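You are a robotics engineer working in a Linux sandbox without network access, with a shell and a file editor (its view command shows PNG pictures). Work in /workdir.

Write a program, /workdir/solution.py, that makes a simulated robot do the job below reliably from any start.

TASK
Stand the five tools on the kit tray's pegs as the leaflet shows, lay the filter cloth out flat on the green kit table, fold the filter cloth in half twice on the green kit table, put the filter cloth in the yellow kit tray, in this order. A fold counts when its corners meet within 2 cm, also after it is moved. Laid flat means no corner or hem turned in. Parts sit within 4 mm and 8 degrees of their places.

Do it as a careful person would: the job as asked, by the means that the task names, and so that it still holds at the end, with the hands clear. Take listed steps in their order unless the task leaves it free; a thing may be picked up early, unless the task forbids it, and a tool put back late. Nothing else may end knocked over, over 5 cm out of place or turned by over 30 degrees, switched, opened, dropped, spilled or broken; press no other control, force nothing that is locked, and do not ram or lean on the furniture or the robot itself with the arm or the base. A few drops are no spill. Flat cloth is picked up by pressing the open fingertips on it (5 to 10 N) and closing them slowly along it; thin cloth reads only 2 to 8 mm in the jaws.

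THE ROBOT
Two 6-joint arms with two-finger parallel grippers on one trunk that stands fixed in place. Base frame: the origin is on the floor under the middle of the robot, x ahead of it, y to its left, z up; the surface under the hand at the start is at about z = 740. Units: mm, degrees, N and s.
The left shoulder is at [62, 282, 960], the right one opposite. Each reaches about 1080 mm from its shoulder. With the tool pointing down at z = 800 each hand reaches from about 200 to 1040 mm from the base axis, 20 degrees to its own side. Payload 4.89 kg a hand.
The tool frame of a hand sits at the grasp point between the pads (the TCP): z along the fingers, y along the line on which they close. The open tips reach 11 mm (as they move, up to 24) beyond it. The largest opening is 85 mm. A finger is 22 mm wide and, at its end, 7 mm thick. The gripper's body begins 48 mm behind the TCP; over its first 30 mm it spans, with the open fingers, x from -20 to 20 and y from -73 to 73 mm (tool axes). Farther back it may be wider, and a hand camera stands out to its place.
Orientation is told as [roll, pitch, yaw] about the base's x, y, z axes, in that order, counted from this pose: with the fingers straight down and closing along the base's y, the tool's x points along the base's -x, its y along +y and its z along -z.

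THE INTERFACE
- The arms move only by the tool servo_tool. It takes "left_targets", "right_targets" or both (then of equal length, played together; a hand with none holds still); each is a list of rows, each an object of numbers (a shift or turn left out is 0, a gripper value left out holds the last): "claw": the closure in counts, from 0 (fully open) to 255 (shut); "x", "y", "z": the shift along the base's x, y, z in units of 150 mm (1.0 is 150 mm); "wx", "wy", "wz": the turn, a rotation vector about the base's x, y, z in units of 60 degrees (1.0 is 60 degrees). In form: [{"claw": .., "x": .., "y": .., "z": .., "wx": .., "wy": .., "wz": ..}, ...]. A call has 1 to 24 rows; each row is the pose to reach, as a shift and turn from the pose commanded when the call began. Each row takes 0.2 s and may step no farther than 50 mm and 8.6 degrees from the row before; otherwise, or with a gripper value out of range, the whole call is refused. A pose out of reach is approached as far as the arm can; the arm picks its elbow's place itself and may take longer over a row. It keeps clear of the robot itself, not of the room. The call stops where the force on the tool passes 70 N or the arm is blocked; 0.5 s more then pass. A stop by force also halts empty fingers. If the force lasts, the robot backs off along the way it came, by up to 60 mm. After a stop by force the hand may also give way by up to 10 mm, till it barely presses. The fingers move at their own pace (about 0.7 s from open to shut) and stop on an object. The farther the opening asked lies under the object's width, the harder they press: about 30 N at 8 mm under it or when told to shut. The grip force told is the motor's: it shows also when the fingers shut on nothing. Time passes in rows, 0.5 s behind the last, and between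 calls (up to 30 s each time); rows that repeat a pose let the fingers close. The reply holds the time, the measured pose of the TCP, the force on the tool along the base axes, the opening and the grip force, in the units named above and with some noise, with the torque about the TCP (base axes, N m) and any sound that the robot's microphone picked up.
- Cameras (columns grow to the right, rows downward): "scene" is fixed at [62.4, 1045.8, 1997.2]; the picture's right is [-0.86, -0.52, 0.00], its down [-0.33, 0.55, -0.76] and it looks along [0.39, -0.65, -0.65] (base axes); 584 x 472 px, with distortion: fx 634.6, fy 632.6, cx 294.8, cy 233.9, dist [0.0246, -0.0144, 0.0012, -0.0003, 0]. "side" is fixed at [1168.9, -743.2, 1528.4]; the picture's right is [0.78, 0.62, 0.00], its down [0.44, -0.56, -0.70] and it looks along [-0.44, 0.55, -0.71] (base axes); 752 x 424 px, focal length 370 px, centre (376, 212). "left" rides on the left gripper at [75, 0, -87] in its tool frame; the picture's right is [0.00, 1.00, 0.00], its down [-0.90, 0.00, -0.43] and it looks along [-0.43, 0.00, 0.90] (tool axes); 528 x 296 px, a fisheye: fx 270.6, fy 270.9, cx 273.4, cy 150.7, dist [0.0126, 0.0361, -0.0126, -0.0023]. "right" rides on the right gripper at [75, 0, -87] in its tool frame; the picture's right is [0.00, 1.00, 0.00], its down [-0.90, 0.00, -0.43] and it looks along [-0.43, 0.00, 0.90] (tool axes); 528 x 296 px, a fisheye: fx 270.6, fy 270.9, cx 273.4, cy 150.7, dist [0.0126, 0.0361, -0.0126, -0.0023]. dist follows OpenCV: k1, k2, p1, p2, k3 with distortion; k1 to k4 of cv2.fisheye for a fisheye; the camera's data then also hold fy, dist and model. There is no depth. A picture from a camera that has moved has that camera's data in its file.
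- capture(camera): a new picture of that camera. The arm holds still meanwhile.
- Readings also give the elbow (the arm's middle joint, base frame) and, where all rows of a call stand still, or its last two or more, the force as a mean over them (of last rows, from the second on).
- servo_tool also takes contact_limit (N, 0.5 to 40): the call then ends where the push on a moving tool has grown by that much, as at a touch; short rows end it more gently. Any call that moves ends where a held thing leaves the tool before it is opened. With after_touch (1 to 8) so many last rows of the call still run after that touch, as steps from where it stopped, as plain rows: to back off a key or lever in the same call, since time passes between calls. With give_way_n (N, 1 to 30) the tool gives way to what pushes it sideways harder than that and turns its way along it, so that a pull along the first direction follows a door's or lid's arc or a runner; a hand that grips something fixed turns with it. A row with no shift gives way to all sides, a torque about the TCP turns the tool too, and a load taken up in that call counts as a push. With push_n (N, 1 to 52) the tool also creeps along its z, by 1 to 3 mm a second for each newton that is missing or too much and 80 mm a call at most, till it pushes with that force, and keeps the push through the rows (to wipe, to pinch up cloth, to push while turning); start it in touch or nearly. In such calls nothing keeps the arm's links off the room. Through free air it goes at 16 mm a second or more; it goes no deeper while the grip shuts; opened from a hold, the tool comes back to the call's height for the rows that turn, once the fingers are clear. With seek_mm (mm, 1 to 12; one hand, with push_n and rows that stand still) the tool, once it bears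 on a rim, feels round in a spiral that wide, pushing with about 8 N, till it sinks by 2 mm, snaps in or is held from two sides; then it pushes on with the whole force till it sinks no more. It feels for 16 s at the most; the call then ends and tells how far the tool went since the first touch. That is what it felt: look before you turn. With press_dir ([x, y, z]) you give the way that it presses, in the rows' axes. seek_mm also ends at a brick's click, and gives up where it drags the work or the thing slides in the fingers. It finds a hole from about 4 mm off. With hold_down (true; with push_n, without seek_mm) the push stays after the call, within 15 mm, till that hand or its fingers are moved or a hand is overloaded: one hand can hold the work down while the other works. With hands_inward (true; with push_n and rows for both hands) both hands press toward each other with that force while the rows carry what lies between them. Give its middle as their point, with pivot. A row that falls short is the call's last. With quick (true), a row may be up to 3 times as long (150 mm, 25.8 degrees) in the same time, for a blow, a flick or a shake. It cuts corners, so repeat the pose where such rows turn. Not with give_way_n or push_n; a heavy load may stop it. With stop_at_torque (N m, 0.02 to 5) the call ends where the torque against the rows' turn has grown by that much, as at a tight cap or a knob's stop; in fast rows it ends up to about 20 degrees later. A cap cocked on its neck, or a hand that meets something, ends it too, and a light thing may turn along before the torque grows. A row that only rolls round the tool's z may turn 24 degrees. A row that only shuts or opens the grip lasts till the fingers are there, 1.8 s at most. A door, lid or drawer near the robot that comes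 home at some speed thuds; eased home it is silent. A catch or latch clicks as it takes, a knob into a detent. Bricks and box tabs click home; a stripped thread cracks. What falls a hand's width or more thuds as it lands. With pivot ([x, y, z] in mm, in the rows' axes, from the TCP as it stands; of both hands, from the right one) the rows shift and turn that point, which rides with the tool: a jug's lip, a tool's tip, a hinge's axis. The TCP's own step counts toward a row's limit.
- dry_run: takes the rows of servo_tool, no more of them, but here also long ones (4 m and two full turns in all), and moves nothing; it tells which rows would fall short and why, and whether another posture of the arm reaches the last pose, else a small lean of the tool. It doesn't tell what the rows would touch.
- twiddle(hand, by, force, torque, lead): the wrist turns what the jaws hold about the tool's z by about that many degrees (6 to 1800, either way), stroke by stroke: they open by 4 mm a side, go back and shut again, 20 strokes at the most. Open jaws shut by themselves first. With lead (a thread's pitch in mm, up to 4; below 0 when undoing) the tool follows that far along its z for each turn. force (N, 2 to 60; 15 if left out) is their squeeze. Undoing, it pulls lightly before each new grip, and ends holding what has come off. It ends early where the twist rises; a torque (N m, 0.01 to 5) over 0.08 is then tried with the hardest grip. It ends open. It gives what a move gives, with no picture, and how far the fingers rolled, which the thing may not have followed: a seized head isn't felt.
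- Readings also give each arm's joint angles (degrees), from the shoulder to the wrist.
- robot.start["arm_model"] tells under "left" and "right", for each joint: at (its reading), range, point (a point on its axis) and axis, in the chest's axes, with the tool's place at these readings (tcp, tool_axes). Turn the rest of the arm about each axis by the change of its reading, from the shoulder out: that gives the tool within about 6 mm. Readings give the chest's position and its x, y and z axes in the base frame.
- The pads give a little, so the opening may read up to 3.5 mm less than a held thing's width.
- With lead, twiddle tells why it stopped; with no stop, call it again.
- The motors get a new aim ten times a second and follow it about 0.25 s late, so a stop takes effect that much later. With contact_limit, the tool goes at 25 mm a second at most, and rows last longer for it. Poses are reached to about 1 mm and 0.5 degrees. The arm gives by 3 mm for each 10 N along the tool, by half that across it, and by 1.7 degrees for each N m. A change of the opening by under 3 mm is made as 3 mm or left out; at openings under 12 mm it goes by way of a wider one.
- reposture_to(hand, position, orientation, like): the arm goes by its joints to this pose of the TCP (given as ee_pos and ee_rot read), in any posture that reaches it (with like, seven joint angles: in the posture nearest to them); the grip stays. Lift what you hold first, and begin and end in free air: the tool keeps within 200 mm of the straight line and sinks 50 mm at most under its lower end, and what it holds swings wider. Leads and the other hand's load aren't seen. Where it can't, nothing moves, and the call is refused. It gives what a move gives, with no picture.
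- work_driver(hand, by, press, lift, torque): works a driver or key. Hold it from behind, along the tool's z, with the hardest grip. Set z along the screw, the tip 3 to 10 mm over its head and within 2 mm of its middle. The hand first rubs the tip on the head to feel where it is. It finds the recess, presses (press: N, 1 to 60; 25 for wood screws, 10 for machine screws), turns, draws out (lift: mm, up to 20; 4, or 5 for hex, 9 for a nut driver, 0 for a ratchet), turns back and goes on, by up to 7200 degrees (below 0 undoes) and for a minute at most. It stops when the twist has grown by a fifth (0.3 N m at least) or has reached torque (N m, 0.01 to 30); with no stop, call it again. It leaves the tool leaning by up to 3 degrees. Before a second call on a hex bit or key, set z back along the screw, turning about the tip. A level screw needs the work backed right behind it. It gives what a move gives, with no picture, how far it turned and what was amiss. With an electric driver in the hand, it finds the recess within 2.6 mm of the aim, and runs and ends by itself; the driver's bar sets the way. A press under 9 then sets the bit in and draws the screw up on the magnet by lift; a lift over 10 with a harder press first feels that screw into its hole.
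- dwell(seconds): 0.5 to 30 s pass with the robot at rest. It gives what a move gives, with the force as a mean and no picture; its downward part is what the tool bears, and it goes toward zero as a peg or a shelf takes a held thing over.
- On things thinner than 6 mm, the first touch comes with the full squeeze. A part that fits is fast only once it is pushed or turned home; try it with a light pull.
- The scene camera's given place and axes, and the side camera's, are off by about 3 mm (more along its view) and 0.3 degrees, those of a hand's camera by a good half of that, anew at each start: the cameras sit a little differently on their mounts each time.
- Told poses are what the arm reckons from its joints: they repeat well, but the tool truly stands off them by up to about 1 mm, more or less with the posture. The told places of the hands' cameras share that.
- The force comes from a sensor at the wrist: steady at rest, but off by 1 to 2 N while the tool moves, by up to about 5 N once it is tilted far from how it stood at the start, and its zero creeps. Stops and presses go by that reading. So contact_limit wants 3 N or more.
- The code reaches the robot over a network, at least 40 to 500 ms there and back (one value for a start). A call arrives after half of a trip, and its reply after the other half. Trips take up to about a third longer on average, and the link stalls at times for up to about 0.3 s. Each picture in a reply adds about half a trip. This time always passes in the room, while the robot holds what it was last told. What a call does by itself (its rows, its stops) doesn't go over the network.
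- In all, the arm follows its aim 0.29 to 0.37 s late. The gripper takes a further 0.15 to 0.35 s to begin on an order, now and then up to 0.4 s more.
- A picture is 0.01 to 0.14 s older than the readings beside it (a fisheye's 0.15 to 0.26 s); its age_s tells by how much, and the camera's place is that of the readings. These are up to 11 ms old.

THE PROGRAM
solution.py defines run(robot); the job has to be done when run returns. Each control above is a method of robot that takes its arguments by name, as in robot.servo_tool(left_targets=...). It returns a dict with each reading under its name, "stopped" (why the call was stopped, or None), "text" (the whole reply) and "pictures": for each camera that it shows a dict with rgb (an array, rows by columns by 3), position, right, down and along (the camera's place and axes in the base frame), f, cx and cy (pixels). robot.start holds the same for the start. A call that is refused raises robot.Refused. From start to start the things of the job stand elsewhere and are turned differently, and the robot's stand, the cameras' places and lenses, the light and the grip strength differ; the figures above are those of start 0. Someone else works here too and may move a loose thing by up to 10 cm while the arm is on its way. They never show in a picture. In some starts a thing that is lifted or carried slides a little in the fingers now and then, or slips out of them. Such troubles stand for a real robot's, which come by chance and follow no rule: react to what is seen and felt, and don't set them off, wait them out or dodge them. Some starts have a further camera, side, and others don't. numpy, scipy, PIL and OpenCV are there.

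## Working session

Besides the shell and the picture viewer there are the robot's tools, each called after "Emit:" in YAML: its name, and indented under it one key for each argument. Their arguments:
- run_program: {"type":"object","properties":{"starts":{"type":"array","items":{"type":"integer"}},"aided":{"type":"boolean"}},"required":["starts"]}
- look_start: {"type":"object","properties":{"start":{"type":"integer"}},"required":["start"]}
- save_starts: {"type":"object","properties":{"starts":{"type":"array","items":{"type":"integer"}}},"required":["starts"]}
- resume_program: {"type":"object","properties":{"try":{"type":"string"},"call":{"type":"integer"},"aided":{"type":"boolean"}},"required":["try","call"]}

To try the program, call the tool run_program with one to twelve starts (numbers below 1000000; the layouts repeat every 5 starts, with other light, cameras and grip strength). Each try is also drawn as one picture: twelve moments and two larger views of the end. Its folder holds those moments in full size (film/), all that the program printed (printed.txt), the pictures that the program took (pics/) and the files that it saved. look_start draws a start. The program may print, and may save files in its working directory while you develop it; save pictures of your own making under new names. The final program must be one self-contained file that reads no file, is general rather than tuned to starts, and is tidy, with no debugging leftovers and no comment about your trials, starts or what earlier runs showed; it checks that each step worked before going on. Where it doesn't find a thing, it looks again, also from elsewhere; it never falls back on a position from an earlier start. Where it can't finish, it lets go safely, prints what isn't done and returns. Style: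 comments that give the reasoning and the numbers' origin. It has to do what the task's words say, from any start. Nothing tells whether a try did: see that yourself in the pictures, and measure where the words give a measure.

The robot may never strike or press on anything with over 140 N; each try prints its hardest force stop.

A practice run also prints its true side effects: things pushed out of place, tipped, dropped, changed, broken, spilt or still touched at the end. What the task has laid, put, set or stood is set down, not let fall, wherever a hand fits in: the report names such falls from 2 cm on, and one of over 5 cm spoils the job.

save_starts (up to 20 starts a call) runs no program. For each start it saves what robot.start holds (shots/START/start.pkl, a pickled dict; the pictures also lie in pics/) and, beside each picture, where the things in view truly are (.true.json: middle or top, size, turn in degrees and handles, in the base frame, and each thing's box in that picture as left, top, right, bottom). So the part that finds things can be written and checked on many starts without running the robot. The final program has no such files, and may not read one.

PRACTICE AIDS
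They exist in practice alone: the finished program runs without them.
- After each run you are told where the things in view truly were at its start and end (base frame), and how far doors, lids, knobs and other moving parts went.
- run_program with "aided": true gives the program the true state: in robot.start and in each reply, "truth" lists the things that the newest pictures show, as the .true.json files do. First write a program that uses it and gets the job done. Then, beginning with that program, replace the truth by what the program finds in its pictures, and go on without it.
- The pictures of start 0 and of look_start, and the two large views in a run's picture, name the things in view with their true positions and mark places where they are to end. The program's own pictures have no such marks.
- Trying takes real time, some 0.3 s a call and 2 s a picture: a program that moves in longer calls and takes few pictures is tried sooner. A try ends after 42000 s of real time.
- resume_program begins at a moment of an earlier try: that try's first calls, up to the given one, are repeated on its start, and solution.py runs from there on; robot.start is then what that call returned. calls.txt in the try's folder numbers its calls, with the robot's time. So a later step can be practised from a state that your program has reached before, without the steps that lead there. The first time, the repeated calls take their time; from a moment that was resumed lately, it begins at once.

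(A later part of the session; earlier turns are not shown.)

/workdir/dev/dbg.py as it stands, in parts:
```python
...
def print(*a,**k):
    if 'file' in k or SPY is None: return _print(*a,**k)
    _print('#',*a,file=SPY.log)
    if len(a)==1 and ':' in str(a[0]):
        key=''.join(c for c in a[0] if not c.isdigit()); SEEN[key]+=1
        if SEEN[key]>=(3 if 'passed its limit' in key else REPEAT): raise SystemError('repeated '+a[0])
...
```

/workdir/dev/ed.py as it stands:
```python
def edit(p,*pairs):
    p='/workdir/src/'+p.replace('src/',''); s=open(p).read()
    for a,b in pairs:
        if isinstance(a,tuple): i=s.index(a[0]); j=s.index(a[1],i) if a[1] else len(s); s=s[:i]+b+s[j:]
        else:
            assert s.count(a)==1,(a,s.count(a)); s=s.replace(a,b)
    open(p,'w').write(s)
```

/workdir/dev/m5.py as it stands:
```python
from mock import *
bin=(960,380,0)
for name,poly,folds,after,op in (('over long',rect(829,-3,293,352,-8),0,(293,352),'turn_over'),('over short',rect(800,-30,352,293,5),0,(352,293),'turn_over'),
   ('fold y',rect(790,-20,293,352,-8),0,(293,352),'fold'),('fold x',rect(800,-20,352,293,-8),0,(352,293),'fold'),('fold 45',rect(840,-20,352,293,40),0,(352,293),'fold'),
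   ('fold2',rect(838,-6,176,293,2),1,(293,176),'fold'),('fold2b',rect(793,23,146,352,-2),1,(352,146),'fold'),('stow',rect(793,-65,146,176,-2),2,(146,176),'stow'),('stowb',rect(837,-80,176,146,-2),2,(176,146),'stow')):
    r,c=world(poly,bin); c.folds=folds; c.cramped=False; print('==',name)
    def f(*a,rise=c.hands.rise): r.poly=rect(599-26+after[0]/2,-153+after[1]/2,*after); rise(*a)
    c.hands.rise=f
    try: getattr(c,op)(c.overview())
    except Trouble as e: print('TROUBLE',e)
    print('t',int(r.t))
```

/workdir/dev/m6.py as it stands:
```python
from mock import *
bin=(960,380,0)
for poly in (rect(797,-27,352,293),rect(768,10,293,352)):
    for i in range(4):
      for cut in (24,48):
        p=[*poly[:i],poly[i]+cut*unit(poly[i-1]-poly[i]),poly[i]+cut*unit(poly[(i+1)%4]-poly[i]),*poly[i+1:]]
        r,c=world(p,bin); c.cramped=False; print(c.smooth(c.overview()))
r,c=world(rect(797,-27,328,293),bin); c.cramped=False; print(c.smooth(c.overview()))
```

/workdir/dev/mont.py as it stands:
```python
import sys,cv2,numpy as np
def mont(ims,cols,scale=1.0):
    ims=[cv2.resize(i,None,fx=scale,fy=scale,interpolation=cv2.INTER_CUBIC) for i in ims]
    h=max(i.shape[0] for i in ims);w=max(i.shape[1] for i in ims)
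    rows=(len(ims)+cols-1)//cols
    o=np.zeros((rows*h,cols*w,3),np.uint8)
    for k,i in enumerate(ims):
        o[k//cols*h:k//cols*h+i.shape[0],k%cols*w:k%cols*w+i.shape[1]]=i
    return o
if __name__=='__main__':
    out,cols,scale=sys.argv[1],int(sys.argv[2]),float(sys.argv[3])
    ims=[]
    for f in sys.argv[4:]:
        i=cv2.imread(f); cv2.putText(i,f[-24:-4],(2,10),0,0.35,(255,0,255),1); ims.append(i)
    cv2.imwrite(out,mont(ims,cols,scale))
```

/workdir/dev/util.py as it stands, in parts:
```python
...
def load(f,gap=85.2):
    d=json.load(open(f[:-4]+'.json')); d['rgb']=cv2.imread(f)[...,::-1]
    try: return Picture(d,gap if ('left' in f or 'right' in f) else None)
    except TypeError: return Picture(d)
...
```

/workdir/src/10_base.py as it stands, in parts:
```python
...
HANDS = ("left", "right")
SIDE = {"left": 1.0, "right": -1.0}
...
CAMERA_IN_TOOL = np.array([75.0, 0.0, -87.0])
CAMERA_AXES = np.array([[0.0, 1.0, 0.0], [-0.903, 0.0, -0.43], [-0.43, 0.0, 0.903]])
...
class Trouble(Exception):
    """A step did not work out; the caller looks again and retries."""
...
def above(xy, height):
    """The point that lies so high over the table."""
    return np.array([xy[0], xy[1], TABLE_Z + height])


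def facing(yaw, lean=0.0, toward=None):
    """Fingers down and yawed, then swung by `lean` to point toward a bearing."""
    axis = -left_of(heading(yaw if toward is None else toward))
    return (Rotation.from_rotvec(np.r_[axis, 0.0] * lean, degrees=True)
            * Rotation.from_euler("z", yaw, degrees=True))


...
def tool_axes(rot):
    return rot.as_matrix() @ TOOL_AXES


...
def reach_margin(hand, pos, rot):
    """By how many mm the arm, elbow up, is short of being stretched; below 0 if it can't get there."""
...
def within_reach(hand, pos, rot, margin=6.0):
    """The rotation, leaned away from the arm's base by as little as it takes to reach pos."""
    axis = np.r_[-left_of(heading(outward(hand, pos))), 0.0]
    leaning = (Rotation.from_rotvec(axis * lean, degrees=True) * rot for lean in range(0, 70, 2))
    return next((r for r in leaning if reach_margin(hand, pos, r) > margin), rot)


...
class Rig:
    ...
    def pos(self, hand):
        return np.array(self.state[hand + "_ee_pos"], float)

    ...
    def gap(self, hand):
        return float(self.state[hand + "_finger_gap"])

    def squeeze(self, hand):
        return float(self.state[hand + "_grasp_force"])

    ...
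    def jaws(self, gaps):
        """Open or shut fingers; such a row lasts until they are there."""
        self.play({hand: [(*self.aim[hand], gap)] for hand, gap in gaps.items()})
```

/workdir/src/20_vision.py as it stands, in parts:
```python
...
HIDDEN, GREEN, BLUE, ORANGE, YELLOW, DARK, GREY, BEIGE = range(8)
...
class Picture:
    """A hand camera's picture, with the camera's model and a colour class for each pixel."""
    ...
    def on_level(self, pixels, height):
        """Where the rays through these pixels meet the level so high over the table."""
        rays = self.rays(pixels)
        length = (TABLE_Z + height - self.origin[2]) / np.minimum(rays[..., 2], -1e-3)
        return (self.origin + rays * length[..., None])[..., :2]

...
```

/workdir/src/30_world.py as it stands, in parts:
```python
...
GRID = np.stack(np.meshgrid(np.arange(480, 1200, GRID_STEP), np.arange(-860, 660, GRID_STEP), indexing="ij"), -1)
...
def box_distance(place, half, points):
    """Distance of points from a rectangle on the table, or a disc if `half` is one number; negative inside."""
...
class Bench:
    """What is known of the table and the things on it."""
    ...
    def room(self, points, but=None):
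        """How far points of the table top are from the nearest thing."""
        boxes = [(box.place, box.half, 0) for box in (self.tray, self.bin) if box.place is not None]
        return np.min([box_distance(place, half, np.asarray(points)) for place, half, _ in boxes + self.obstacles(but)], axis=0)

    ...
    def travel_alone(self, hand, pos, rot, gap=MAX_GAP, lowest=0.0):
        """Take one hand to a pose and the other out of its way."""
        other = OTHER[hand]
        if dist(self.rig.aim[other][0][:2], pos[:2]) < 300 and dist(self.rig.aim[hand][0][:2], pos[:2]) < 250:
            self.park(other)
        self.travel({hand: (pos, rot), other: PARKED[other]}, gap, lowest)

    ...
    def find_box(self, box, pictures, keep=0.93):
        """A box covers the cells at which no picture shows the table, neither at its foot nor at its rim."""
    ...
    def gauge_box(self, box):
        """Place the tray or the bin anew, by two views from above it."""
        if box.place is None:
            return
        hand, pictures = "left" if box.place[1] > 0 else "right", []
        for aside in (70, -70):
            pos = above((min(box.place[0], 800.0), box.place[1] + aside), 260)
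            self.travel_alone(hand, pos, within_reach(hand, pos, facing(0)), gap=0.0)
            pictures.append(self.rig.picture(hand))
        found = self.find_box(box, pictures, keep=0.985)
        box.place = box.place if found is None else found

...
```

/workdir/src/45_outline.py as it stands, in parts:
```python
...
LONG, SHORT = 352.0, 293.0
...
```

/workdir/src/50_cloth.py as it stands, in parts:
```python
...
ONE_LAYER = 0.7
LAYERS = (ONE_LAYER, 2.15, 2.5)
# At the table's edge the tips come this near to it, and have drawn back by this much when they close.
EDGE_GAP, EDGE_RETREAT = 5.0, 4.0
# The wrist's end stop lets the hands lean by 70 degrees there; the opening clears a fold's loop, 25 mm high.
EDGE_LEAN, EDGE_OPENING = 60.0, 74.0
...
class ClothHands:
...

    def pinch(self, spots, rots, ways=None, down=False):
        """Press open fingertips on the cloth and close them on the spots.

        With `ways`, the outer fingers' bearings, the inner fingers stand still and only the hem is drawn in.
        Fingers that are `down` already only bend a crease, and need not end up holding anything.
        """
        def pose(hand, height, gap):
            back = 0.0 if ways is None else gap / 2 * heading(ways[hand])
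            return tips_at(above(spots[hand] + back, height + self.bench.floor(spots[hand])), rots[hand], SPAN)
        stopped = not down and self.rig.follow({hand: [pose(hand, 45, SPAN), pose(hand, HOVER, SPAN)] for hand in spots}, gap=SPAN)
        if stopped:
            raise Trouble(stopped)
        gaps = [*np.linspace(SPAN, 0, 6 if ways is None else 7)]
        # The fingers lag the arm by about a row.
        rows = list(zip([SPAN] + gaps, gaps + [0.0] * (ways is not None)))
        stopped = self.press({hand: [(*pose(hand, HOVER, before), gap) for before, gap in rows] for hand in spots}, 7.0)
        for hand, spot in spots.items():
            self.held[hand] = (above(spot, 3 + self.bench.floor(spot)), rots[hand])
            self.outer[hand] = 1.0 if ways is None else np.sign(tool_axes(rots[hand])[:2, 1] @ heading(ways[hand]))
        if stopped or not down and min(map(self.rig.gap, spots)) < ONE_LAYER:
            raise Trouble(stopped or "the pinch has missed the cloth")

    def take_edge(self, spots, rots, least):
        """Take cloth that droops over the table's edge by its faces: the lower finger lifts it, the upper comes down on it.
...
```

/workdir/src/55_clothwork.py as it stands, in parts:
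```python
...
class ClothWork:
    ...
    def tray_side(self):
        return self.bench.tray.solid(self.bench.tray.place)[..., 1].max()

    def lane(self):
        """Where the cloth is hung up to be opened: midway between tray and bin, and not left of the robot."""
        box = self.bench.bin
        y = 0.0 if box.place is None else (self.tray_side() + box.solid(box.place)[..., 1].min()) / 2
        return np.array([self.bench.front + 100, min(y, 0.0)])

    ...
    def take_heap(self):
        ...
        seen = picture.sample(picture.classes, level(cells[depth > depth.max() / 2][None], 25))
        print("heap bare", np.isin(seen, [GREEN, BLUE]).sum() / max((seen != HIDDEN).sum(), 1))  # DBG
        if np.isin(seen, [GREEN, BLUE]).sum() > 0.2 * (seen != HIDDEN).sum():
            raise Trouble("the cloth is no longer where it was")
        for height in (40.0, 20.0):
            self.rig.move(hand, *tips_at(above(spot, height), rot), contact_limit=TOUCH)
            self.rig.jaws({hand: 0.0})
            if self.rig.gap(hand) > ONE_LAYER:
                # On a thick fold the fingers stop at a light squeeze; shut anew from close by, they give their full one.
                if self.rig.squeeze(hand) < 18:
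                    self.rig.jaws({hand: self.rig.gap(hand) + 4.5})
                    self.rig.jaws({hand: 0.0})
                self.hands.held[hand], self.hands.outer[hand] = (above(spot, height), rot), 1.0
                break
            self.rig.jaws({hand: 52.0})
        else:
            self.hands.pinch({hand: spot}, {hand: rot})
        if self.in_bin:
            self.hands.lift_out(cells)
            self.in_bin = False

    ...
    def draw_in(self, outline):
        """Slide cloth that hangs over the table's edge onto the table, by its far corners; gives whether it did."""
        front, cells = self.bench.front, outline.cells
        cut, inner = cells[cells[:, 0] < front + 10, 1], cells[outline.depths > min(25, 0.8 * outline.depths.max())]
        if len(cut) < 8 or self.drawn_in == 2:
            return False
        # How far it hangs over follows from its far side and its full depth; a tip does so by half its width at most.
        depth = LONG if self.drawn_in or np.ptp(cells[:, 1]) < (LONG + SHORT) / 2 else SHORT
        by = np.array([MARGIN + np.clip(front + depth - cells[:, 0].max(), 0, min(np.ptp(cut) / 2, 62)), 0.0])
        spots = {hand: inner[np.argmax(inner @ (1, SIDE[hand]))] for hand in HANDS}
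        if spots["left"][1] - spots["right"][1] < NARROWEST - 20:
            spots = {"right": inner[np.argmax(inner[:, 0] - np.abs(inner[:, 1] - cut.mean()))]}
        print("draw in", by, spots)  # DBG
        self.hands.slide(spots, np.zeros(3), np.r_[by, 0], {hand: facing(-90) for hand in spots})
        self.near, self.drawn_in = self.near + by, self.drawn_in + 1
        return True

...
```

```bash
cd /workdir; cat src/10_base.py; cat src/45_outline.py
```

```text
import collections
import copy
import functools
import itertools
import time

import cv2
import numpy as np
from scipy import ndimage, optimize, sparse
from scipy.sparse import csgraph
from scipy.spatial.transform import Rotation

# --------------------------------------------------------------------------
# The robot: geometry, moves and pictures.  Units: mm, degrees, N.
# --------------------------------------------------------------------------
HANDS = ("left", "right")
SIDE = {"left": 1.0, "right": -1.0}
OTHER = {"left": "right", "right": "left"}
UP = np.array([0.0, 0.0, 1.0])
TABLE_Z = 740.0
# Link lengths, as robot.start["arm_model"] gives them.
ARM_BASE = np.array([60.0, 420.0, 960.0])
UPPER_ARM, FOREARM, WRIST_SIDE, WRIST_LINK, WRIST_TO_TCP = 425.0, 392.0, 134.0, 100.0, 242.0
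# The tool's axes at orientation [0, 0, 0], and the hand camera in the tool's frame.
TOOL_AXES = np.diag([-1.0, 1.0, -1.0])
CAMERA_IN_TOOL = np.array([75.0, 0.0, -87.0])
CAMERA_AXES = np.array([[0.0, 1.0, 0.0], [-0.903, 0.0, -0.43], [-0.43, 0.0, 0.903]])
MAX_GAP = 85.2
# Above the 1 to 2 N by which the force reading is off in motion.
TOUCH = 5.0


class Trouble(Exception):
    """A step did not work out; the caller looks again and retries."""


class Beyond(Trouble):
    """A thing is out of sight or of reach, which trying again will hardly mend."""


def unit(v):
    v = np.asarray(v, float)
    return v / max(np.linalg.norm(v), 1e-9)


def dist(a, b):
    return float(np.linalg.norm(np.subtract(a, b)))


def heading(angle):
    return np.array([np.cos(np.radians(angle)), np.sin(np.radians(angle))])


def bearing(v):
    return float(np.degrees(np.arctan2(v[1], v[0])))


def left_of(v):
    return np.array([-v[1], v[0]])


def wrap(angle, period=360.0):
    return (angle + period / 2) % period - period / 2


def above(xy, height):
    """The point that lies so high over the table."""
    return np.array([xy[0], xy[1], TABLE_Z + height])


def facing(yaw, lean=0.0, toward=None):
    """Fingers down and yawed, then swung by `lean` to point toward a bearing."""
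    axis = -left_of(heading(yaw if toward is None else toward))
    return (Rotation.from_rotvec(np.r_[axis, 0.0] * lean, degrees=True)
            * Rotation.from_euler("z", yaw, degrees=True))


def yawed(angle):
    return Rotation.from_euler("z", angle, degrees=True)


def yaw_of(rot):
    """A hand's yaw, read off the line on which its fingers close."""
    return wrap(bearing(rot.apply([0.0, 1.0, 0.0])) - 90)


def between(first, second, share):
    """The pose (position, rotation) part of the way from one pose to another."""
    turn = (second[1] * first[1].inv()).as_rotvec()
    return first[0] + (second[0] - first[0]) * share, Rotation.from_rotvec(turn * share) * first[1]


def poses_along(way):
    """The poses through some waypoints, at most 25 mm and 12 degrees apart."""
    for first, second in zip(way, way[1:]):
        steps = max(dist(first[0], second[0]) / 25, np.degrees((second[1] * first[1].inv()).magnitude()) / 12)
        for share in np.linspace(0, 1, 2 + int(steps)):
            yield between(first, second, share)


def tool_axes(rot):
    return rot.as_matrix() @ TOOL_AXES


def tip_reach(gap):
    """How far the tips stand beyond the TCP: they swing on 57 mm links, 11 mm open to 24 shut."""
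    return 24.0 - 57.0 + np.sqrt(57.0 ** 2 - (gap / 2 - 6.3) ** 2)


def tips_at(point, rot, gap=0.0):
    """The pose with the fingertips to both sides of a point and their lowest edge at its height."""
    axes = tool_axes(rot)
    return point + (11 * abs(axes[2, 0]) + (gap / 2 + 7) * abs(axes[2, 1])) * UP - tip_reach(gap) * axes[:, 2], rot


def arm_base(hand):
    return ARM_BASE * [1.0, SIDE[hand], 1.0]


def outward(hand, point):
    """The bearing of a point from the arm's own base."""
    return bearing(np.asarray(point)[:2] - arm_base(hand)[:2])


def posture(hand, pos, rot):
    """The wrist's middle, the way in which the link behind it points, and the bearing of the arm's plane."""
    along = tool_axes(rot)[:, 2]
    wrist = pos - WRIST_TO_TCP * along
    aside = np.degrees(np.arcsin(min(WRIST_SIDE / dist(wrist[:2], arm_base(hand)[:2]), 1.0)))
    plane = outward(hand, wrist) + SIDE[hand] * aside
    return wrist, np.cross(along, np.r_[heading(plane + 90), 0.0]), plane


def reach_margin(hand, pos, rot):
    """By how many mm the arm, elbow up, is short of being stretched; below 0 if it can't get there."""
    axes, base = tool_axes(rot), arm_base(hand)
    wrist, link, plane = posture(hand, pos, rot)
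    roll = np.degrees(np.arctan2(link @ axes[:, 1], -link @ axes[:, 0]))
    # Stay 20 degrees off the wrist's singularity and inside the last joint's 175 degrees.
    if dist(wrist[:2], base[:2]) < 2 * WRIST_SIDE or np.linalg.norm(link) < 0.34 or abs(roll) > 168:
        return -1000.0
    joint = wrist - WRIST_LINK * unit(link) - base
    return UPPER_ARM + FOREARM - float(np.hypot(joint[:2] @ heading(plane), joint[2]))


def within_reach(hand, pos, rot, margin=6.0):
    """The rotation, leaned away from the arm's base by as little as it takes to reach pos."""
    axis = np.r_[-left_of(heading(outward(hand, pos))), 0.0]
    leaning = (Rotation.from_rotvec(axis * lean, degrees=True) * rot for lean in range(0, 70, 2))
    return next((r for r in leaning if reach_margin(hand, pos, r) > margin), rot)


def reaching(hand, point, rot, gap=0.0):
    """As tips_at, with the hand leaned outward by as much as the reach asks."""
    axis = np.r_[-left_of(heading(outward(hand, point))), 0.0]
    for lean in range(0, 70, 2):
        pose = tips_at(point, Rotation.from_rotvec(axis * lean, degrees=True) * rot, gap)
        if reach_margin(hand, *pose) > 8:
            return pose
    raise Beyond(f"the {hand} hand does not reach that far")


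def hand_spheres(pos, rot, gap):
    """Centres and radii of spheres that stand for fingers, links, body, camera and wrist."""
    tip, half = tip_reach(gap), gap / 2
    finger = [(6, half + 3.5, tip - 4, 5), (6, half + 6, tip - 22, 8), (4, half + 12, tip - 42, 14),
              (0, half / 2 + 36, -48, 18), (0, 42, -72, 22)]
    parts = np.array([(sx * x, sy * y, z, r) for x, y, z, r in finger for sx in (1, -1) for sy in (1, -1)]
                     + [(0, 0, -70, 22), (0, 0, -115, 40), (82, 0, -101, 26)] + [(0, 0, z, 44) for z in (-165, -220, -270)])
    return pos + parts[:, :3] @ tool_axes(rot).T, parts[:, 3]


def arms_apart(left, right, gap=MAX_GAP):
    """The least distance between the arms at two poses; the wrist's housings are 80 mm thick."""
    spheres = []
    for hand, (pos, rot) in zip(HANDS, (left, right)):
        centres, radii = hand_spheres(pos, rot, gap)
        wrist, link, plane = posture(hand, pos, rot)
        housings = wrist + np.array([(50, 0), (100, 0), (130, 0), (100, 67), (100, 134)]) @ [
            -unit(link), np.r_[SIDE[hand] * heading(plane + 90), 0.0]]
        spheres.append((np.vstack([centres, housings]), np.r_[radii, [42.0] * len(housings)]))
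    (first, first_radii), (second, second_radii) = spheres
    return float((np.linalg.norm(first[:, None] - second, axis=-1) - first_radii[:, None] - second_radii).min())


class Rig:
    """The two arms, commanded in absolute poses."""

    def __init__(self, robot):
        self.robot = robot
        self.state = robot.start
        # Rows count from the pose last commanded, so that is kept here.
        self.aim = {hand: (self.pos(hand), self.rot(hand)) for hand in HANDS}
        self.mount_error = {hand: np.zeros(6) for hand in HANDS}

    def pos(self, hand):
        return np.array(self.state[hand + "_ee_pos"], float)

    def rot(self, hand):
        return Rotation.from_euler("xyz", self.state[hand + "_ee_rot"], degrees=True)

    def gap(self, hand):
        return float(self.state[hand + "_finger_gap"])

    def squeeze(self, hand):
        return float(self.state[hand + "_grasp_force"])

    def force(self, hand):
        return np.array(self.state[hand + "_contact_force"], float)

    def steady_force(self, hand):
        self.state = self.robot.dwell(seconds=1.0)
        return self.force(hand)

    def tips(self, hand):
        return self.pos(hand) + tip_reach(self.gap(hand)) * tool_axes(self.rot(hand))[:, 2]

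    def picture(self, hand):
        # A picture is up to 0.26 s older than its readings, and the arm has to be at rest by then.
        time.sleep(0.2)
        return Picture(self.robot.capture(camera=hand)["pictures"][hand], self.gap(hand), self.mount_error[hand])

    def play(self, rows, **options):
        """Run rows of (position, rotation, opening or None) per hand; gives why they stopped, or None."""
        for first in range(0, len(next(iter(rows.values()))), 24):
            targets = {}
            for hand, poses in rows.items():
                origin, turned = self.aim[hand]
                targets[hand + "_targets"] = part = []
                for pos, rot, gap in poses[first:first + 24]:
                    step = np.r_[(pos - origin) / 150.0, (rot * turned.inv()).as_rotvec(degrees=True) / 60.0]
                    part.append(dict(zip(("x", "y", "z", "wx", "wy", "wz"), map(float, step))))
                    if gap is not None:
                        part[-1]["claw"] = float(np.clip(255.0 * (1.0 - gap / MAX_GAP), 0.0, 255.0))
            try:
                self.state = self.robot.servo_tool(**targets, **options)
            except self.robot.Refused as refusal:
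                raise Trouble(f"a move was refused: {refusal}") from refusal
            stopped = self.state["stopped"]
            for hand, poses in rows.items():
                pos, rot, _ = poses[first:first + 24][-1]
                # After a stop, a press or a row that fell short, the robot aims at where it stands.
                miss = dist(pos, self.pos(hand)) + 60 * (rot * self.rot(hand).inv()).magnitude()
                give = 1.5 + 0.6 * np.linalg.norm(self.force(hand))
                lost = self.state["stopped"] or miss > give or "push_n" in options
                self.aim[hand] = (self.pos(hand), self.rot(hand)) if lost else (pos, rot)
                if miss > 15 and "push_n" not in options:
                    stopped = stopped or f"the {hand} hand fell short"
            if stopped:
                return stopped
        return None

    def closest(self, paths):
        """How near the arms come to each other on their way, as far as that is under 100 mm."""
        count = max(map(len, paths.values()))
        stages = list(zip(*([self.aim[hand], *paths.get(hand, [self.aim[hand]] * count)] for hand in HANDS)))
        least = 100.0
        for first, second in zip(stages, stages[1:]):
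            for share in np.linspace(1, 0, 1 + int(max(dist(a[0], b[0]) for a, b in zip(first, second)) / 35), endpoint=False):
                left, right = (between(a, b, share) for a, b in zip(first, second))
                if dist(left[0][:2], right[0][:2]) < 400:
                    least = min(least, arms_apart(left, right))
        return least

    def follow(self, paths, speed=240.0, gap=None, **options):
        """Take each hand through its (position, rotation) waypoints, the hands in step."""
        if self.closest(paths) < min(arms_apart(*map(self.aim.get, HANDS)) - 2, 0.0):
            raise Trouble("the arms would touch each other")
        rows = {hand: [] for hand in paths}
        last = {hand: self.aim[hand] for hand in paths}
        most_turn = 24.0 if options.get("quick") else 8.2
        for stage in zip(*paths.values()):
            goals = {hand: (np.asarray(pos, float), rot) for hand, (pos, rot) in zip(paths, stage)}
            count = int(np.ceil(max(max(dist(pos, last[hand][0]) / (0.2 * speed),
                                        np.degrees((rot * last[hand][1].inv()).magnitude()) / most_turn)
                                    for hand, (pos, rot) in goals.items()) - 1e-6))
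            for hand, goal in goals.items():
                rows[hand] += [(*between(last[hand], goal, i / count), gap) for i in range(1, count + 1)]
            last = goals
        rows = {hand: poses or [(*last[hand], gap)] for hand, poses in rows.items()}
        return self.play(rows, **options)

    def move(self, hand, pos, rot=None, **options):
        return self.follow({hand: [(pos, self.aim[hand][1] if rot is None else rot)]}, **options)

    def shift(self, hand, by, **options):
        return self.move(hand, self.aim[hand][0] + by, **options)

    def jaws(self, gaps):
        """Open or shut fingers; such a row lasts until they are there."""
        self.play({hand: [(*self.aim[hand], gap)] for hand, gap in gaps.items()})


# --------------------------------------------------------------------------
# Seeing the cloth.  Its folds hardly show, so all is read from its outline.
# --------------------------------------------------------------------------
# The filter cloth's sides, as measured when it lies flat.
LONG, SHORT = 352.0, 293.0
CELL = 2.0
CELLS = np.stack(np.meshgrid(np.arange(540, 1140, CELL), np.arange(-760, 560, CELL), indexing="ij"), -1)
# A jutting point of the outline: where, which way, and by how many square mm it is off a right-angled corner.
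Tip = collections.namedtuple("Tip", "point way flaw")
# A turned-in corner takes away some 300 square mm at least; a wavy hem makes up to 130.
CLEAN = 150.0
# The leaflet stands more than this far from the table's front edge, behind the tray.
BACK = 402.0
# The two hands need this much room to work side by side.
NARROWEST = 190.0


def inside_box(box, points):
    """How deep points lie in a rectangle (x, y, yaw, length, width)."""
    return -box_distance(box[:3], box[3:] / 2, points)


class Outline:
    """The patch of the table that the cloth covers, or the one nearest to a spot if there are several."""

    def __init__(self, bench, pictures, near, height=1.0):
        seen = np.array([picture.sample(picture.classes, level(CELLS, height)) for picture in pictures])
        pale, other = (np.isin(seen, colours).sum(axis=0) for colours in ([BEIGE, GREY], [BLUE, YELLOW]))
        bare = (seen == GREEN).any(axis=0) | (other >= np.maximum(pale, 1))
        rows, columns = np.moveaxis(np.round((CELLS - GRID[0, 0]) / GRID_STEP).astype(int), -1, 0)
        on_table = bench.top[rows, columns] & (CELLS[..., 0] > bench.front + RIM + 2)
        labels, _ = ndimage.label(ndimage.binary_opening((pale > 0) & ~bare & on_table, np.ones((4, 4))))
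        patches = [labels == i for i, size in enumerate(np.bincount(labels.ravel())) if i and size * CELL ** 2 > 3000]
        # The leaflet is as pale as the cloth, but stands at the back of the table, where only the bin may hold that.
        beyond = CELLS[..., 0] - bench.front - BACK
        for mask in patches:
            if beyond[mask].max() > 70 and not bench.over_bin(CELLS[mask]):
                mask[(beyond > 0) & (CELLS[..., 1] < CELLS[mask & (beyond > 70)][:, 1].max() + 60)] = False
        patches = [mask for mask in patches if mask.any() and (beyond[mask].mean() < 0 or bench.over_bin(CELLS[mask]))]
        if not patches:
            raise Trouble("the cloth is not in sight")
        self.mask = min(patches, key=lambda mask: np.linalg.norm(CELLS[mask] - near, axis=1).min())
        self.mask = ndimage.binary_fill_holes(ndimage.binary_dilation(self.mask, iterations=2) & (pale > 0) & ~bare & on_table)
        self.cells = CELLS[self.mask]
        self.depths = ndimage.distance_transform_edt(self.mask)[self.mask] * CELL
        self.middle = self.cells.mean(axis=0)
        # 1 for cloth, -1 for none, 0 where no picture tells.
        self.votes = np.where(self.mask, 1.0, -1.0 * bare)

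    def _fit(self, inside, window, start, steps):
        """Fit a shape, given by how deep points lie inside it; gives its numbers and the area that it gets wrong."""
        near = window & (self.votes != 0)
        points, votes = CELLS[near], self.votes[near]

        def cover(numbers):
            return np.clip(0.5 + inside(numbers, points) / CELL, 0, 1)
        best = climb(lambda numbers: cover(numbers) @ votes, start, steps, 5)
        return best, np.abs(cover(best) - (votes > 0)).sum() * CELL ** 2

    def corner(self, point, way, steps=(4, 4, 8)):
        """The right-angled corner that fits best near a guess."""
        def inside(tip, points):
            return ((tip[:2] - points) @ np.array([heading(tip[2] - 45), heading(tip[2] + 45)]).T).min(axis=-1)
        tip, flaw = self._fit(inside, box_distance(point - 14 * heading(way), 38.0, CELLS) < 0, [*point, way], steps)
        # A tip that is cut off is the plainest sign of a turned-in corner, so it counts twice.
        return Tip(tip[:2], tip[2], flaw + np.linalg.norm(self.cells - tip[:2], axis=1).min() ** 2)

    def tips(self):
        """The places where cloth fills the least of a circle about the outline."""
        contours, _ = cv2.findContours(self.mask.astype(np.uint8), cv2.RETR_EXTERNAL, cv2.CHAIN_APPROX_NONE)
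        columns, rows = max(contours, key=len)[:, 0].T
        disc = cv2.getStructuringElement(cv2.MORPH_ELLIPSE, (31, 31)).astype(np.float32)
        filled = cv2.filter2D((self.votes >= 0).astype(np.float32), -1, disc / disc.sum())[rows, columns]
        filled = np.minimum(filled, 0.05 + cv2.filter2D(self.mask.astype(np.float32), -1, disc / disc.sum())[rows, columns])
        jutting = (filled == ndimage.minimum_filter1d(filled, 31, mode="wrap")) & (filled < 0.43)
        tips = []
        for point in CELLS[rows[jutting], columns[jutting]]:
            if all(dist(point, tip.point) > 20 for tip in tips):
                behind = self.cells[np.linalg.norm(self.cells - point, axis=1) < 40].mean(axis=0)
                tips.append(self.corner(point, bearing(point - behind)))
        return tips

    def rectangle(self):
        """The nearest rectangle: its place, with the yaw of its longer side, its sides, and its four corners."""
        middle, sides, yaw = cv2.minAreaRect(self.cells.astype(np.float32))
        found, _ = self._fit(inside_box, box_distance(middle, 0.75 * max(sides), CELLS) < 0,
                             [*middle, yaw + 90 * (sides[1] > sides[0]), max(sides), min(sides)], [2, 2, 1, 4, 4])
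        return found[:3], found[3:], self._corners_of(found, [(1, 1), (-1, 1), (-1, -1), (1, -1)])

    def square(self):
        """The same rectangle as the robot faces it: its place, with the least yaw, and its depth and width."""
        place, sides, _ = self.rectangle()
        return np.r_[place[:2], wrap(place[2], 90)], sides if abs(wrap(place[2], 180)) < 45 else sides[::-1]

    def hem(self, place, depth):
        """How far to the left and to the right of such a rectangle's middle the cloth reaches along its near side."""
        ahead, aside = (heading(place[2] + turn) @ (self.cells - place[:2]).T for turn in (0, 90))
        aside = aside[ahead < max(-depth / 2, ahead.min()) + 12]
        return aside.max(), aside.min()

    def _corners_of(self, box, signs):
        """A clean corner is fitted for itself; a turned-in one is put where the box has it."""
        guesses = [(from_frame(box, sign * box[3:] / 2), box[2] + bearing(sign)) for sign in signs]
        return [tip if tip.flaw < 1.5 * CLEAN and dist(tip.point, guess[0]) < 14 else self.corner(*guess, steps=(0, 0, 0))
                for guess, tip in zip(guesses, itertools.starmap(self.corner, guesses))]

    def sides(self):
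        """The long straight stretches: their first and last corner and their flaw; the cloth lies to their left."""
        depth, seen = 60.0, []
        for first, last in itertools.permutations(self.tips, 2):
            span = last.point - first.point
            middle = (first.point + last.point) / 2 + depth / 2 * left_of(unit(span))
            strip = np.r_[middle, bearing(span), np.linalg.norm(span), depth]
            if strip[3] < NARROWEST or self.mask[inside_box(strip, CELLS) > 0].mean() < 0.75:
                continue
            window = box_distance(np.r_[from_frame(strip, (0, -35)), strip[2]], strip[3:] / 2 + (60, 20), CELLS) < 0
            strip, flaw = self._fit(inside_box, window, strip, [4, 4, 2, 8, 0])
            if flaw < 2200 and NARROWEST < strip[3] < LONG + 12 and all(dist(strip[:2], other) > 40 for other in seen):
                seen.append(strip[:2])
                yield *self._corners_of(strip, [(-1, -1), (1, -1)]), flaw

    def notches(self):
        """Where nearly open cloth falls short of its full size: the points, the ways out, the depths, and which are corners."""
        place, _, corners = self.rectangle()
        border = [(tip.point, tip.way) for tip in corners if tip.flaw > CLEAN]
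        border += [(from_frame(place, np.multiply(point, (LONG, SHORT)) / 2), None)
                   for along in (-0.8, 0.0, 0.8) for end in (-1, 1) for point in ((along, end), (end, along))]
        for point, bisector in border:
            apart = np.linalg.norm(self.cells - point, axis=1)
            if bisector is not None or apart.min() > 8:
                way = bearing(point - self.cells[apart < apart.min() + 10].mean(axis=0))
                yield point, way if bisector is None else bisector, apart.min(), bisector is not None
```

```bash
cd /workdir; cp -r src old/src_092; cd dev; cat > /tmp/e1.py <<'E'
from ed import edit
edit('30_world.py',
('''        """Place the tray or the bin anew, by two views from above it."""''',
 '''        """Place the tray or the bin anew, by two views from above it; the hand leans out toward one that stands far off."""'''),
('''            self.travel_alone(hand, pos, within_reach(hand, pos, facing(0)), gap=0.0)
''','''            lean = min((box.place[0] - pos[0]) / 8, 30.0)
            self.travel_alone(hand, pos, within_reach(hand, pos, facing(0, lean)), gap=0.0)
'''))
edit('50_cloth.py',
('''    def pinch(self, spots, rots, ways=None, down=False):''',
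'''    def tighten(self, hands, least):
        """On a thick fold the fingers stop at a light squeeze; shut anew from close by, they give their full one."""
        weak = [hand for hand in hands if self.rig.squeeze(hand) < least]
        if weak:
            self.rig.jaws({hand: self.rig.gap(hand) + 4.5 for hand in weak})
            self.rig.jaws({hand: 0.0 for hand in weak})

    def pinch(self, spots, rots, ways=None, down=False):'''),
('''            raise Trouble(stopped or "the pinch has missed the cloth")
''','''            raise Trouble(stopped or "the pinch has missed the cloth")
        self.tighten([hand for hand in spots if not down and self.rig.gap(hand) > THICK], 12.0)
'''),
('''LAYERS = (ONE_LAYER, 2.15, 2.5)
''','''LAYERS = (ONE_LAYER, 2.15, 2.5)
# A pinch that reads more than this has caught a doubled hem, which a light squeeze does not hold.
THICK = 4.5
'''))
edit('55_clothwork.py',
('''                # On a thick fold the fingers stop at a light squeeze; shut anew from close by, they give their full one.
                if self.rig.squeeze(hand) < 18:
                    self.rig.jaws({hand: self.rig.gap(hand) + 4.5})
                    self.rig.jaws({hand: 0.0})
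''','''                self.hands.tighten([hand], 18.0)
'''),
('''        """Where the cloth is hung up to be opened: midway between tray and bin, and not left of the robot."""''',
 '''        """Where the cloth is hung up to be opened: between tray and bin, clear of the tray, and not left of the robot."""'''),
('''        return np.array([self.bench.front + 100, min(y, 0.0)])''',
 '''        return np.array([self.bench.front + 100, max(min(y, 0.0), self.tray_side() + LONG / 2 + 30)])'''),
('''        spots = {hand: inner[np.argmax(inner @ (1, SIDE[hand]))] for hand in HANDS}
''','''        # Fingers on cloth that lies against the tray or the bin would take that along.
        inner = inner[np.minimum(self.bench.room(inner), self.bench.room(inner + by)) > 40]
        if not len(inner):
            return False
        spots = {hand: inner[np.argmax(inner @ (1, SIDE[hand]))] for hand in HANDS}
'''))
E
python3 - < /tmp/e1.py; sed -n 1,120p ../src/20_vision.py; cat mk.sh
```

```text
# --------------------------------------------------------------------------
# Seeing: only the hand cameras are used, since the others stand anywhere.
# --------------------------------------------------------------------------
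HIDDEN, GREEN, BLUE, ORANGE, YELLOW, DARK, GREY, BEIGE = range(8)
TABLE_RGB = np.array([92.0, 162.0, 132.0])


class Picture:
    """A hand camera's picture, with the camera's model and a colour class for each pixel."""

    def __init__(self, data, gap, mount_error=np.zeros(6)):
        self.rgb = np.ascontiguousarray(data["rgb"], dtype=np.uint8)
        self.told_origin = np.array(data["position"], float)
        self.told_axes = np.array([data["right"], data["down"], data["along"]], float)
        self.focal = np.array([data["f"], data.get("fy", data["f"])], float)
        self.centre = np.array([data["cx"], data["cy"]], float)
        # The lens as a table: a ray's angle off the axis against its radius in the picture.
        self.angles = np.linspace(0.0, 1.45, 400)
        k = np.array(data.get("dist", np.zeros(5)), float)
        if data.get("model") == "fisheye":
            self.radii = self.angles * np.polyval([k[3], k[2], k[1], k[0], 1.0], self.angles ** 2)
        else:
            flat = np.tan(self.angles)
            self.radii = np.maximum.accumulate(flat * np.polyval([k[-1], k[1], k[0], 1.0], flat ** 2))
        self.remount(mount_error)
        self.tint = self._balanced()
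        self.classes = self._classified(gap)

    def remount(self, error):
        """Correct the told pose by a shift (mm) and a turn (degrees) in the camera's own axes."""
        self.origin = self.told_origin + error[:3] @ self.told_axes
        self.axes = Rotation.from_rotvec(error[3:], degrees=True).as_matrix() @ self.told_axes

    def _pixels(self, local):
        side = np.maximum(np.hypot(local[..., 0], local[..., 1]), 1e-9)
        radius = np.interp(np.arctan2(side, local[..., 2]), self.angles, self.radii)
        return local[..., :2] * (radius / side)[..., None] * self.focal + self.centre

    def project(self, points):
        """Pixels of base-frame points; those beside or behind the camera land outside the picture."""
        return self._pixels((np.asarray(points, float) - self.origin) @ self.axes.T)

    def rays(self, pixels):
        flat = (np.asarray(pixels, float) - self.centre) / self.focal
        radius = np.maximum(np.linalg.norm(flat, axis=-1), 1e-9)
        angle = np.interp(radius, self.radii, self.angles)
        return np.concatenate([flat * (np.sin(angle) / radius)[..., None], np.cos(angle)[..., None]], -1) @ self.axes

    def on_level(self, pixels, height):
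        """Where the rays through these pixels meet the level so high over the table."""
        rays = self.rays(pixels)
        length = (TABLE_Z + height - self.origin[2]) / np.minimum(rays[..., 2], -1e-3)
        return (self.origin + rays * length[..., None])[..., :2]

    def sample(self, image, points, smooth=False):
        """The image's values at a grid of base-frame points; 0 outside the picture."""
        return cv2.remap(image, self.project(points).astype(np.float32), None,
                         cv2.INTER_LINEAR if smooth else cv2.INTER_NEAREST)

    def _balanced(self):
        """Exposure and colour cast are taken out by scaling the table top to its usual green."""
        soft = cv2.GaussianBlur(self.rgb.astype(np.float32), (0, 0), 0.7)
        r, g, b = np.moveaxis(soft, -1, 0)
        table = (g > 1.25 * r) & (g > 1.03 * b) & (b > 1.05 * r) & (g > 50)
        if table.sum() < 1500:
            return soft
        lit = table & (g >= np.median(g[table]))
        gain = TABLE_RGB / np.median(soft[lit], axis=0)
        # Cameras also differ in saturation, which is no cast: the cast is put right only in part.
        return soft * (gain[1] * np.clip(gain / gain[1], 0.88, 1.14) ** 0.5).astype(np.float32)

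    def _classified(self, gap):
        r, g, b = np.moveaxis(self.tint, -1, 0)
        classes = np.where((r > 1.04 * b) | (g > 175), BEIGE, GREY).astype(np.uint8)
        classes[(b < 0.5 * g) & (r > 0.9 * g)] = YELLOW
        classes[(g > 1.22 * r) & (g > 0.95 * b)] = GREEN
        classes[(self.tint.max(axis=-1) < 50) | ((self.tint.max(axis=-1) < 74) & (g - r < 25))] = DARK
        classes[(r > 1.55 * g + 8) & (r > b)] = ORANGE
        classes[(b > 1.12 * g + 8) & (b > 1.45 * r + 8)] = BLUE
        # The fingers: pad, its bracket and the link down to the body, as (x, from y, to y, z).
        tip = tip_reach(gap)
        half = gap / 2
        levels = [(13, half - 2.5, half + 10.5, tip + 2), (14, half - 2.5, half + 18, tip - 18),
                  (15, half - 2.5, half + 22, tip - 38), (20, half - 2, half + 33, tip - 47), (20, 8, half / 2 + 50, -52)]
        for sign, pair in itertools.product((1, -1), zip(levels, levels[1:])):
            corners = np.array([(sx * x, sign * y, z) for x, *ys, z in pair for y in ys for sx in (1, -1)])
            pixels = self._pixels((corners - CAMERA_IN_TOOL) @ CAMERA_AXES.T)
            cv2.fillConvexPoly(classes, cv2.convexHull(np.round(pixels).astype(np.int32)), HIDDEN)
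        return classes

    def shows(self, solid):
        """The share of a solid that is in sight."""
        return np.mean(self.sample(self.classes, solid) != HIDDEN)

    def without(self, solid, colours):
        """A copy in which a solid counts as hiding what is behind it, except where these colours show."""
        outline = cv2.convexHull(np.round(self.project(solid).reshape(-1, 2)).astype(np.int32))
        covered = cv2.dilate(cv2.fillConvexPoly(np.zeros_like(self.classes), outline, 1), np.ones((5, 5))) > 0
        other = copy.copy(self)
        other.classes = np.where(covered & ~np.isin(self.classes, colours), HIDDEN, self.classes).astype(np.uint8)
        return other


def loft(*levels):
    """A solid as rings of points, from (height, half length, half width, corner radius) levels."""
    angle = np.radians(np.concatenate([np.linspace(0.01, 89.99, 6) + 90 * i for i in range(4)]))
    way = np.stack([np.cos(angle), np.sin(angle)], -1)
    return np.array([np.c_[np.sign(way) * [a - r, b - r] + way * r, np.full(len(way), z)] for z, a, b, r in levels])


def resting(rings, place):
    """Rotation and foot of a solid on the table.

    A place is (x, y, yaw); that of a fallen tool goes on with its tilt, its spin and how high it is propped up.
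    """
    x, y, yaw, tilt, spin, propped = np.r_[place, 0.0, 0.0, 0.0][:6]
    rot = Rotation.from_euler("ZYZ", [yaw, tilt, spin], degrees=True).as_matrix()
    return rot, np.array([x, y, TABLE_Z + abs(propped) - (rings @ rot[2]).min()])

#!/bin/bash
# usage: dev/mk.sh < main   -> solution.py = src + dbg + main
cd /workdir; cat src/*.py dev/dbg.py dev/exp.py - > solution.py; python3 -m py_compile solution.py; date
```

```bash
cd /workdir/dev; cat > /tmp/g.py <<'E'
from util import *
import json,glob
meta=json.load(open('/workdir/start0/pics/000_left.json'))
def synth(pos,rot,box,true):
    ax=tool_axes(rot); d=dict(meta); d['position']=pos+ax@CAMERA_IN_TOOL
    A=CAMERA_AXES@ax.T; d['right'],d['down'],d['along']=A
    d['rgb']=np.zeros((296,528,3),np.uint8)+np.uint8([92,162,132])
    p=Picture(d,0.0); px=np.stack(np.meshgrid(np.arange(528),np.arange(296)),-1)
    hid=p.classes==HIDDEN
    cl=np.full((296,528),GREY,np.uint8); g=p.on_level(px,0)
    cl[(g[...,0]>604)&(g[...,0]<1210)&(g[...,1]<560)&(g[...,1]>-760)]=GREEN
    for h in np.linspace(0,box.height,6): cl[box_distance(true,box.half,p.on_level(px,h))<0]=box.colours[0]
    cl[hid]=HIDDEN; p.classes=cl; return p
class R: mount_error={}
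b=Bench(R()); b.top=(GRID[...,0]>604)&(GRID[...,0]<1070)&(GRID[...,1]<560)
for box,true,guess in [(b.bin,(1068,120,-14),(1054,137,1)),(b.bin,(959,385,0),(950,370,5)),(b.bin,(930,170,10),(945,160,0)),(b.bin,(990,160,-20),(975,175,-10)),(b.bin,(1068,120,-14),(959,385,0)),(b.bin,(959,385,0),(1068,120,-14)),(b.tray,(805,-425,0),(820,-400,4))]:
  for k in (0,1):
    box.place=np.array(guess,float); hand="left" if guess[1]>0 else "right"; pics=[]
    for aside in (70,-70):
        pos=above((min(guess[0],800.),guess[1]+aside),260); lean=k*min((guess[0]-pos[0])/8,30)
        rot=within_reach(hand,pos,facing(0,lean)); pics.append(synth(pos,rot,box,np.array(true,float)))
    print(true,k,round(reach_margin(hand,pos,rot)),b.find_box(box,pics,keep=.985))
E
python3 - < /tmp/g.py; (python3 m5.py | tail -3; python3 m6.py | tail -3;  python3 m7.py 1 2 | tail -5) 2>&1; grep -n "DBG" ../src/*.py | grep -v "^\S*\s*print("
```

```text
(1068, 120, -14) 0 54 None
(1068, 120, -14) 1 173 [1068.5  120.2  -13.6]
(959, 385, 0) 0 120 [958.9 382.1  -0.1]
(959, 385, 0) 1 204 [959. 388.   0.]
(930, 170, 10) 0 63 [930.  170.    9.5]
(930, 170, 10) 1 139 [930.1 169.5  10. ]
(990, 160, -20) 0 69 [991.  160.2 -20. ]
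(990, 160, -20) 1 160 [989.7 159.9 -20. ]
(1068, 120, -14) 0 122 [1068.4  121.6  -14. ]
(1068, 120, -14) 1 212 [1068.  120.  -14.]
(959, 385, 0) 0 47 [959. 400.   0.]
(959, 385, 0) 1 164 [959. 392.   0.]
(805, -425, 0) 0 127 [ 806.  -424.1   -0.1]
(805, -425, 0) 1 139 [ 806.2 -424.3   -0. ]
t 39
== stowb
t 39
wipe [972.   89.2] -1 12 24.031812244546863
wipe [620.   89.2] -179 12 3.573836502189714
True
0 dusting brush [804. 205. -57.] ok 1 left 54 up 5
1 dusting brush [ 818. -227.  -41.] ok 2 right 54 lay 5
Counter({'ok': 2})
```

```bash
cd /workdir; cat > dev/clean.sh <<'E'
#!/bin/bash
cd /workdir; cat src/*.py | grep -v '# DBG$' > solution.py; python3 -m py_compile solution.py; cp solution.py old/clean_$(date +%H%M).py; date
E
chmod +x dev/clean.sh; dev/clean.sh; head -30 solution.py; grep -n "print(" solution.py; ls src; python3 -m pyflakes solution.py 2>&1 | head; awk 'length>130' solution.py | wc -l; cat dev/dbg.py | head -80
```

```text
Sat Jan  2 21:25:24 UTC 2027
import collections
import copy
import functools
import itertools
import time

import cv2
import numpy as np
from scipy import ndimage, optimize, sparse
from scipy.sparse import csgraph
from scipy.spatial.transform import Rotation

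# --------------------------------------------------------------------------
# The robot: geometry, moves and pictures.  Units: mm, degrees, N.
# --------------------------------------------------------------------------
HANDS = ("left", "right")
SIDE = {"left": 1.0, "right": -1.0}
OTHER = {"left": "right", "right": "left"}
UP = np.array([0.0, 0.0, 1.0])
TABLE_Z = 740.0
# Link lengths, as robot.start["arm_model"] gives them.
ARM_BASE = np.array([60.0, 420.0, 960.0])
UPPER_ARM, FOREARM, WRIST_SIDE, WRIST_LINK, WRIST_TO_TCP = 425.0, 392.0, 134.0, 100.0, 242.0
# The tool's axes at orientation [0, 0, 0], and the hand camera in the tool's frame.
TOOL_AXES = np.diag([-1.0, 1.0, -1.0])
CAMERA_IN_TOOL = np.array([75.0, 0.0, -87.0])
CAMERA_AXES = np.array([[0.0, 1.0, 0.0], [-0.903, 0.0, -0.43], [-0.43, 0.0, 0.903]])
MAX_GAP = 85.2
# Above the 1 to 2 N by which the force reading is off in motion.
TOUCH = 5.0
1312:                print(f"{tool.name}: {trouble}")
2196:        print("filter cloth: the fold has come out askew")
2248:                print(f"filter cloth: {trouble}")
2279:        print(f"giving up: {trouble}")
2285:        print(f"the hands are not clear: {trouble}")
2287:        print(f"not done: the {tool.name} is not seen on its peg")
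2289:        print("not done: the filter cloth is not seen folded in the tray")
2291:        print("not done: the cloth bin is not seen back in its place")
10_base.py
20_vision.py
30_world.py
40_tools.py
45_outline.py
50_cloth.py
55_clothwork.py
60_run.py
python3.13: No module named pyflakes
7

import time, pickle
T0=time.time()
class Spy:
    def __init__(s,r): s.r=r; s.start=r.start; s.Refused=r.Refused; s.log=open('log.txt','w',buffering=1); s.last=r.start; s.meta=[]; s.rig=None; s.n=0
    def where(s):
        import sys
        f=sys._getframe(2); n=[]
        while f and f.f_code.co_name!='run':
            if f.f_code.co_name not in('play','follow','move','shift','picture','<listcomp>','travel','travel_alone'): n.append(f.f_code.co_name)
            if isinstance(f.f_locals.get('self'),Rig): s.rig=f.f_locals['self']
            f=f.f_back
        return '<'.join(n[:2])
    def servo_tool(s,**k):
        if time.time()-T0>LIMIT: raise SystemError('dev time limit')
        r=s.last=s.r.servo_tool(**k); s.n+=1
        t=' '.join('%s %s %s F%s g%.1f/%.0f'%(h[0].upper(),np.round(np.subtract(r[h+'_ee_pos'],[0,0,740]),1).tolist(),np.round(r[h+'_ee_rot']).astype(int).tolist(),np.round(r[h+'_contact_force']).astype(int).tolist(),r[h+'_finger_gap'],r[h+'_grasp_force']) for h in HANDS if h+'_targets' in k).replace(', ',',')
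        extra=[l.replace('the force on the tool changed by as much as was asked','TOUCH').split('; the commanded')[0][:150] for l in r['text'].split('\n') if not l.startswith(('left_','right_','chest','time_s','left joints','right joints'))]
        print(s.n,'t%.0f/%d'%(r['time_s'],time.time()-T0),s.where(),t,*extra,file=s.log)
        return r
    def capture(s,camera):
        r=s.r.capture(camera=camera); s.n+=1; w=s.where()
        tr=r.get('truth'); tr=tr['things'] if isinstance(tr,dict) else tr
        s.truth=tr; c=[t for t in tr or [] if t['name']=='filter cloth']
        s.meta.append(dict(n=s.n,cam=camera,where=w,gap=s.last.get(camera+'_finger_gap'),truth=tr,state={k:v for k,v in s.last.items() if k.endswith(('ee_pos','ee_rot','gap','time_s'))},mount=s.rig.mount_error.get(camera) if s.rig else None))
        pickle.dump(s.meta,open('meta.pkl','wb'))
        print(s.n,'PIC',len(s.meta)-1,camera,w,*([str((np.array(c[0]['own_corners'])-[0,0,740]).astype(int).tolist()).replace(' ',''),c[0]['lies_open'],c[0]['top_z']-740] if c and SHOWCLOTH else []),file=s.log)
        return r
    def __getattr__(s,n): return getattr(s.r,n)
SHOWCLOTH=True
LIMIT=1200
_print=print
SPY=None
def print(*a,**k):
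    if 'file' in k or SPY is None: return _print(*a,**k)
    _print('#',*a,file=SPY.log)
    if len(a)==1 and ':' in str(a[0]):
        key=''.join(c for c in a[0] if not c.isdigit()); SEEN[key]+=1
        if SEEN[key]>=(3 if 'passed its limit' in key else REPEAT): raise SystemError('repeated '+a[0])
SEEN=collections.Counter(); REPEAT=3
def setup(robot,tray,mount,survey=True):
    rig=Rig(spy(robot)); bench=Bench(rig); bench.tray.place=np.array(tray,float); bench.gauged=True
    rig.mount_error['right']=np.array(mount,float)
    if survey: bench.survey()
    return rig,bench
def spy(robot):
    global SPY,T0; T0=time.time()
    np.set_printoptions(precision=1,suppress=True,linewidth=200)
    SPY=Spy(robot); return SPY
def cloth(c='side'):
    SPY.capture(camera=c)
    for t in SPY.truth or []:
        if t['name']=='filter cloth': return np.array(t['own_corners'])
```

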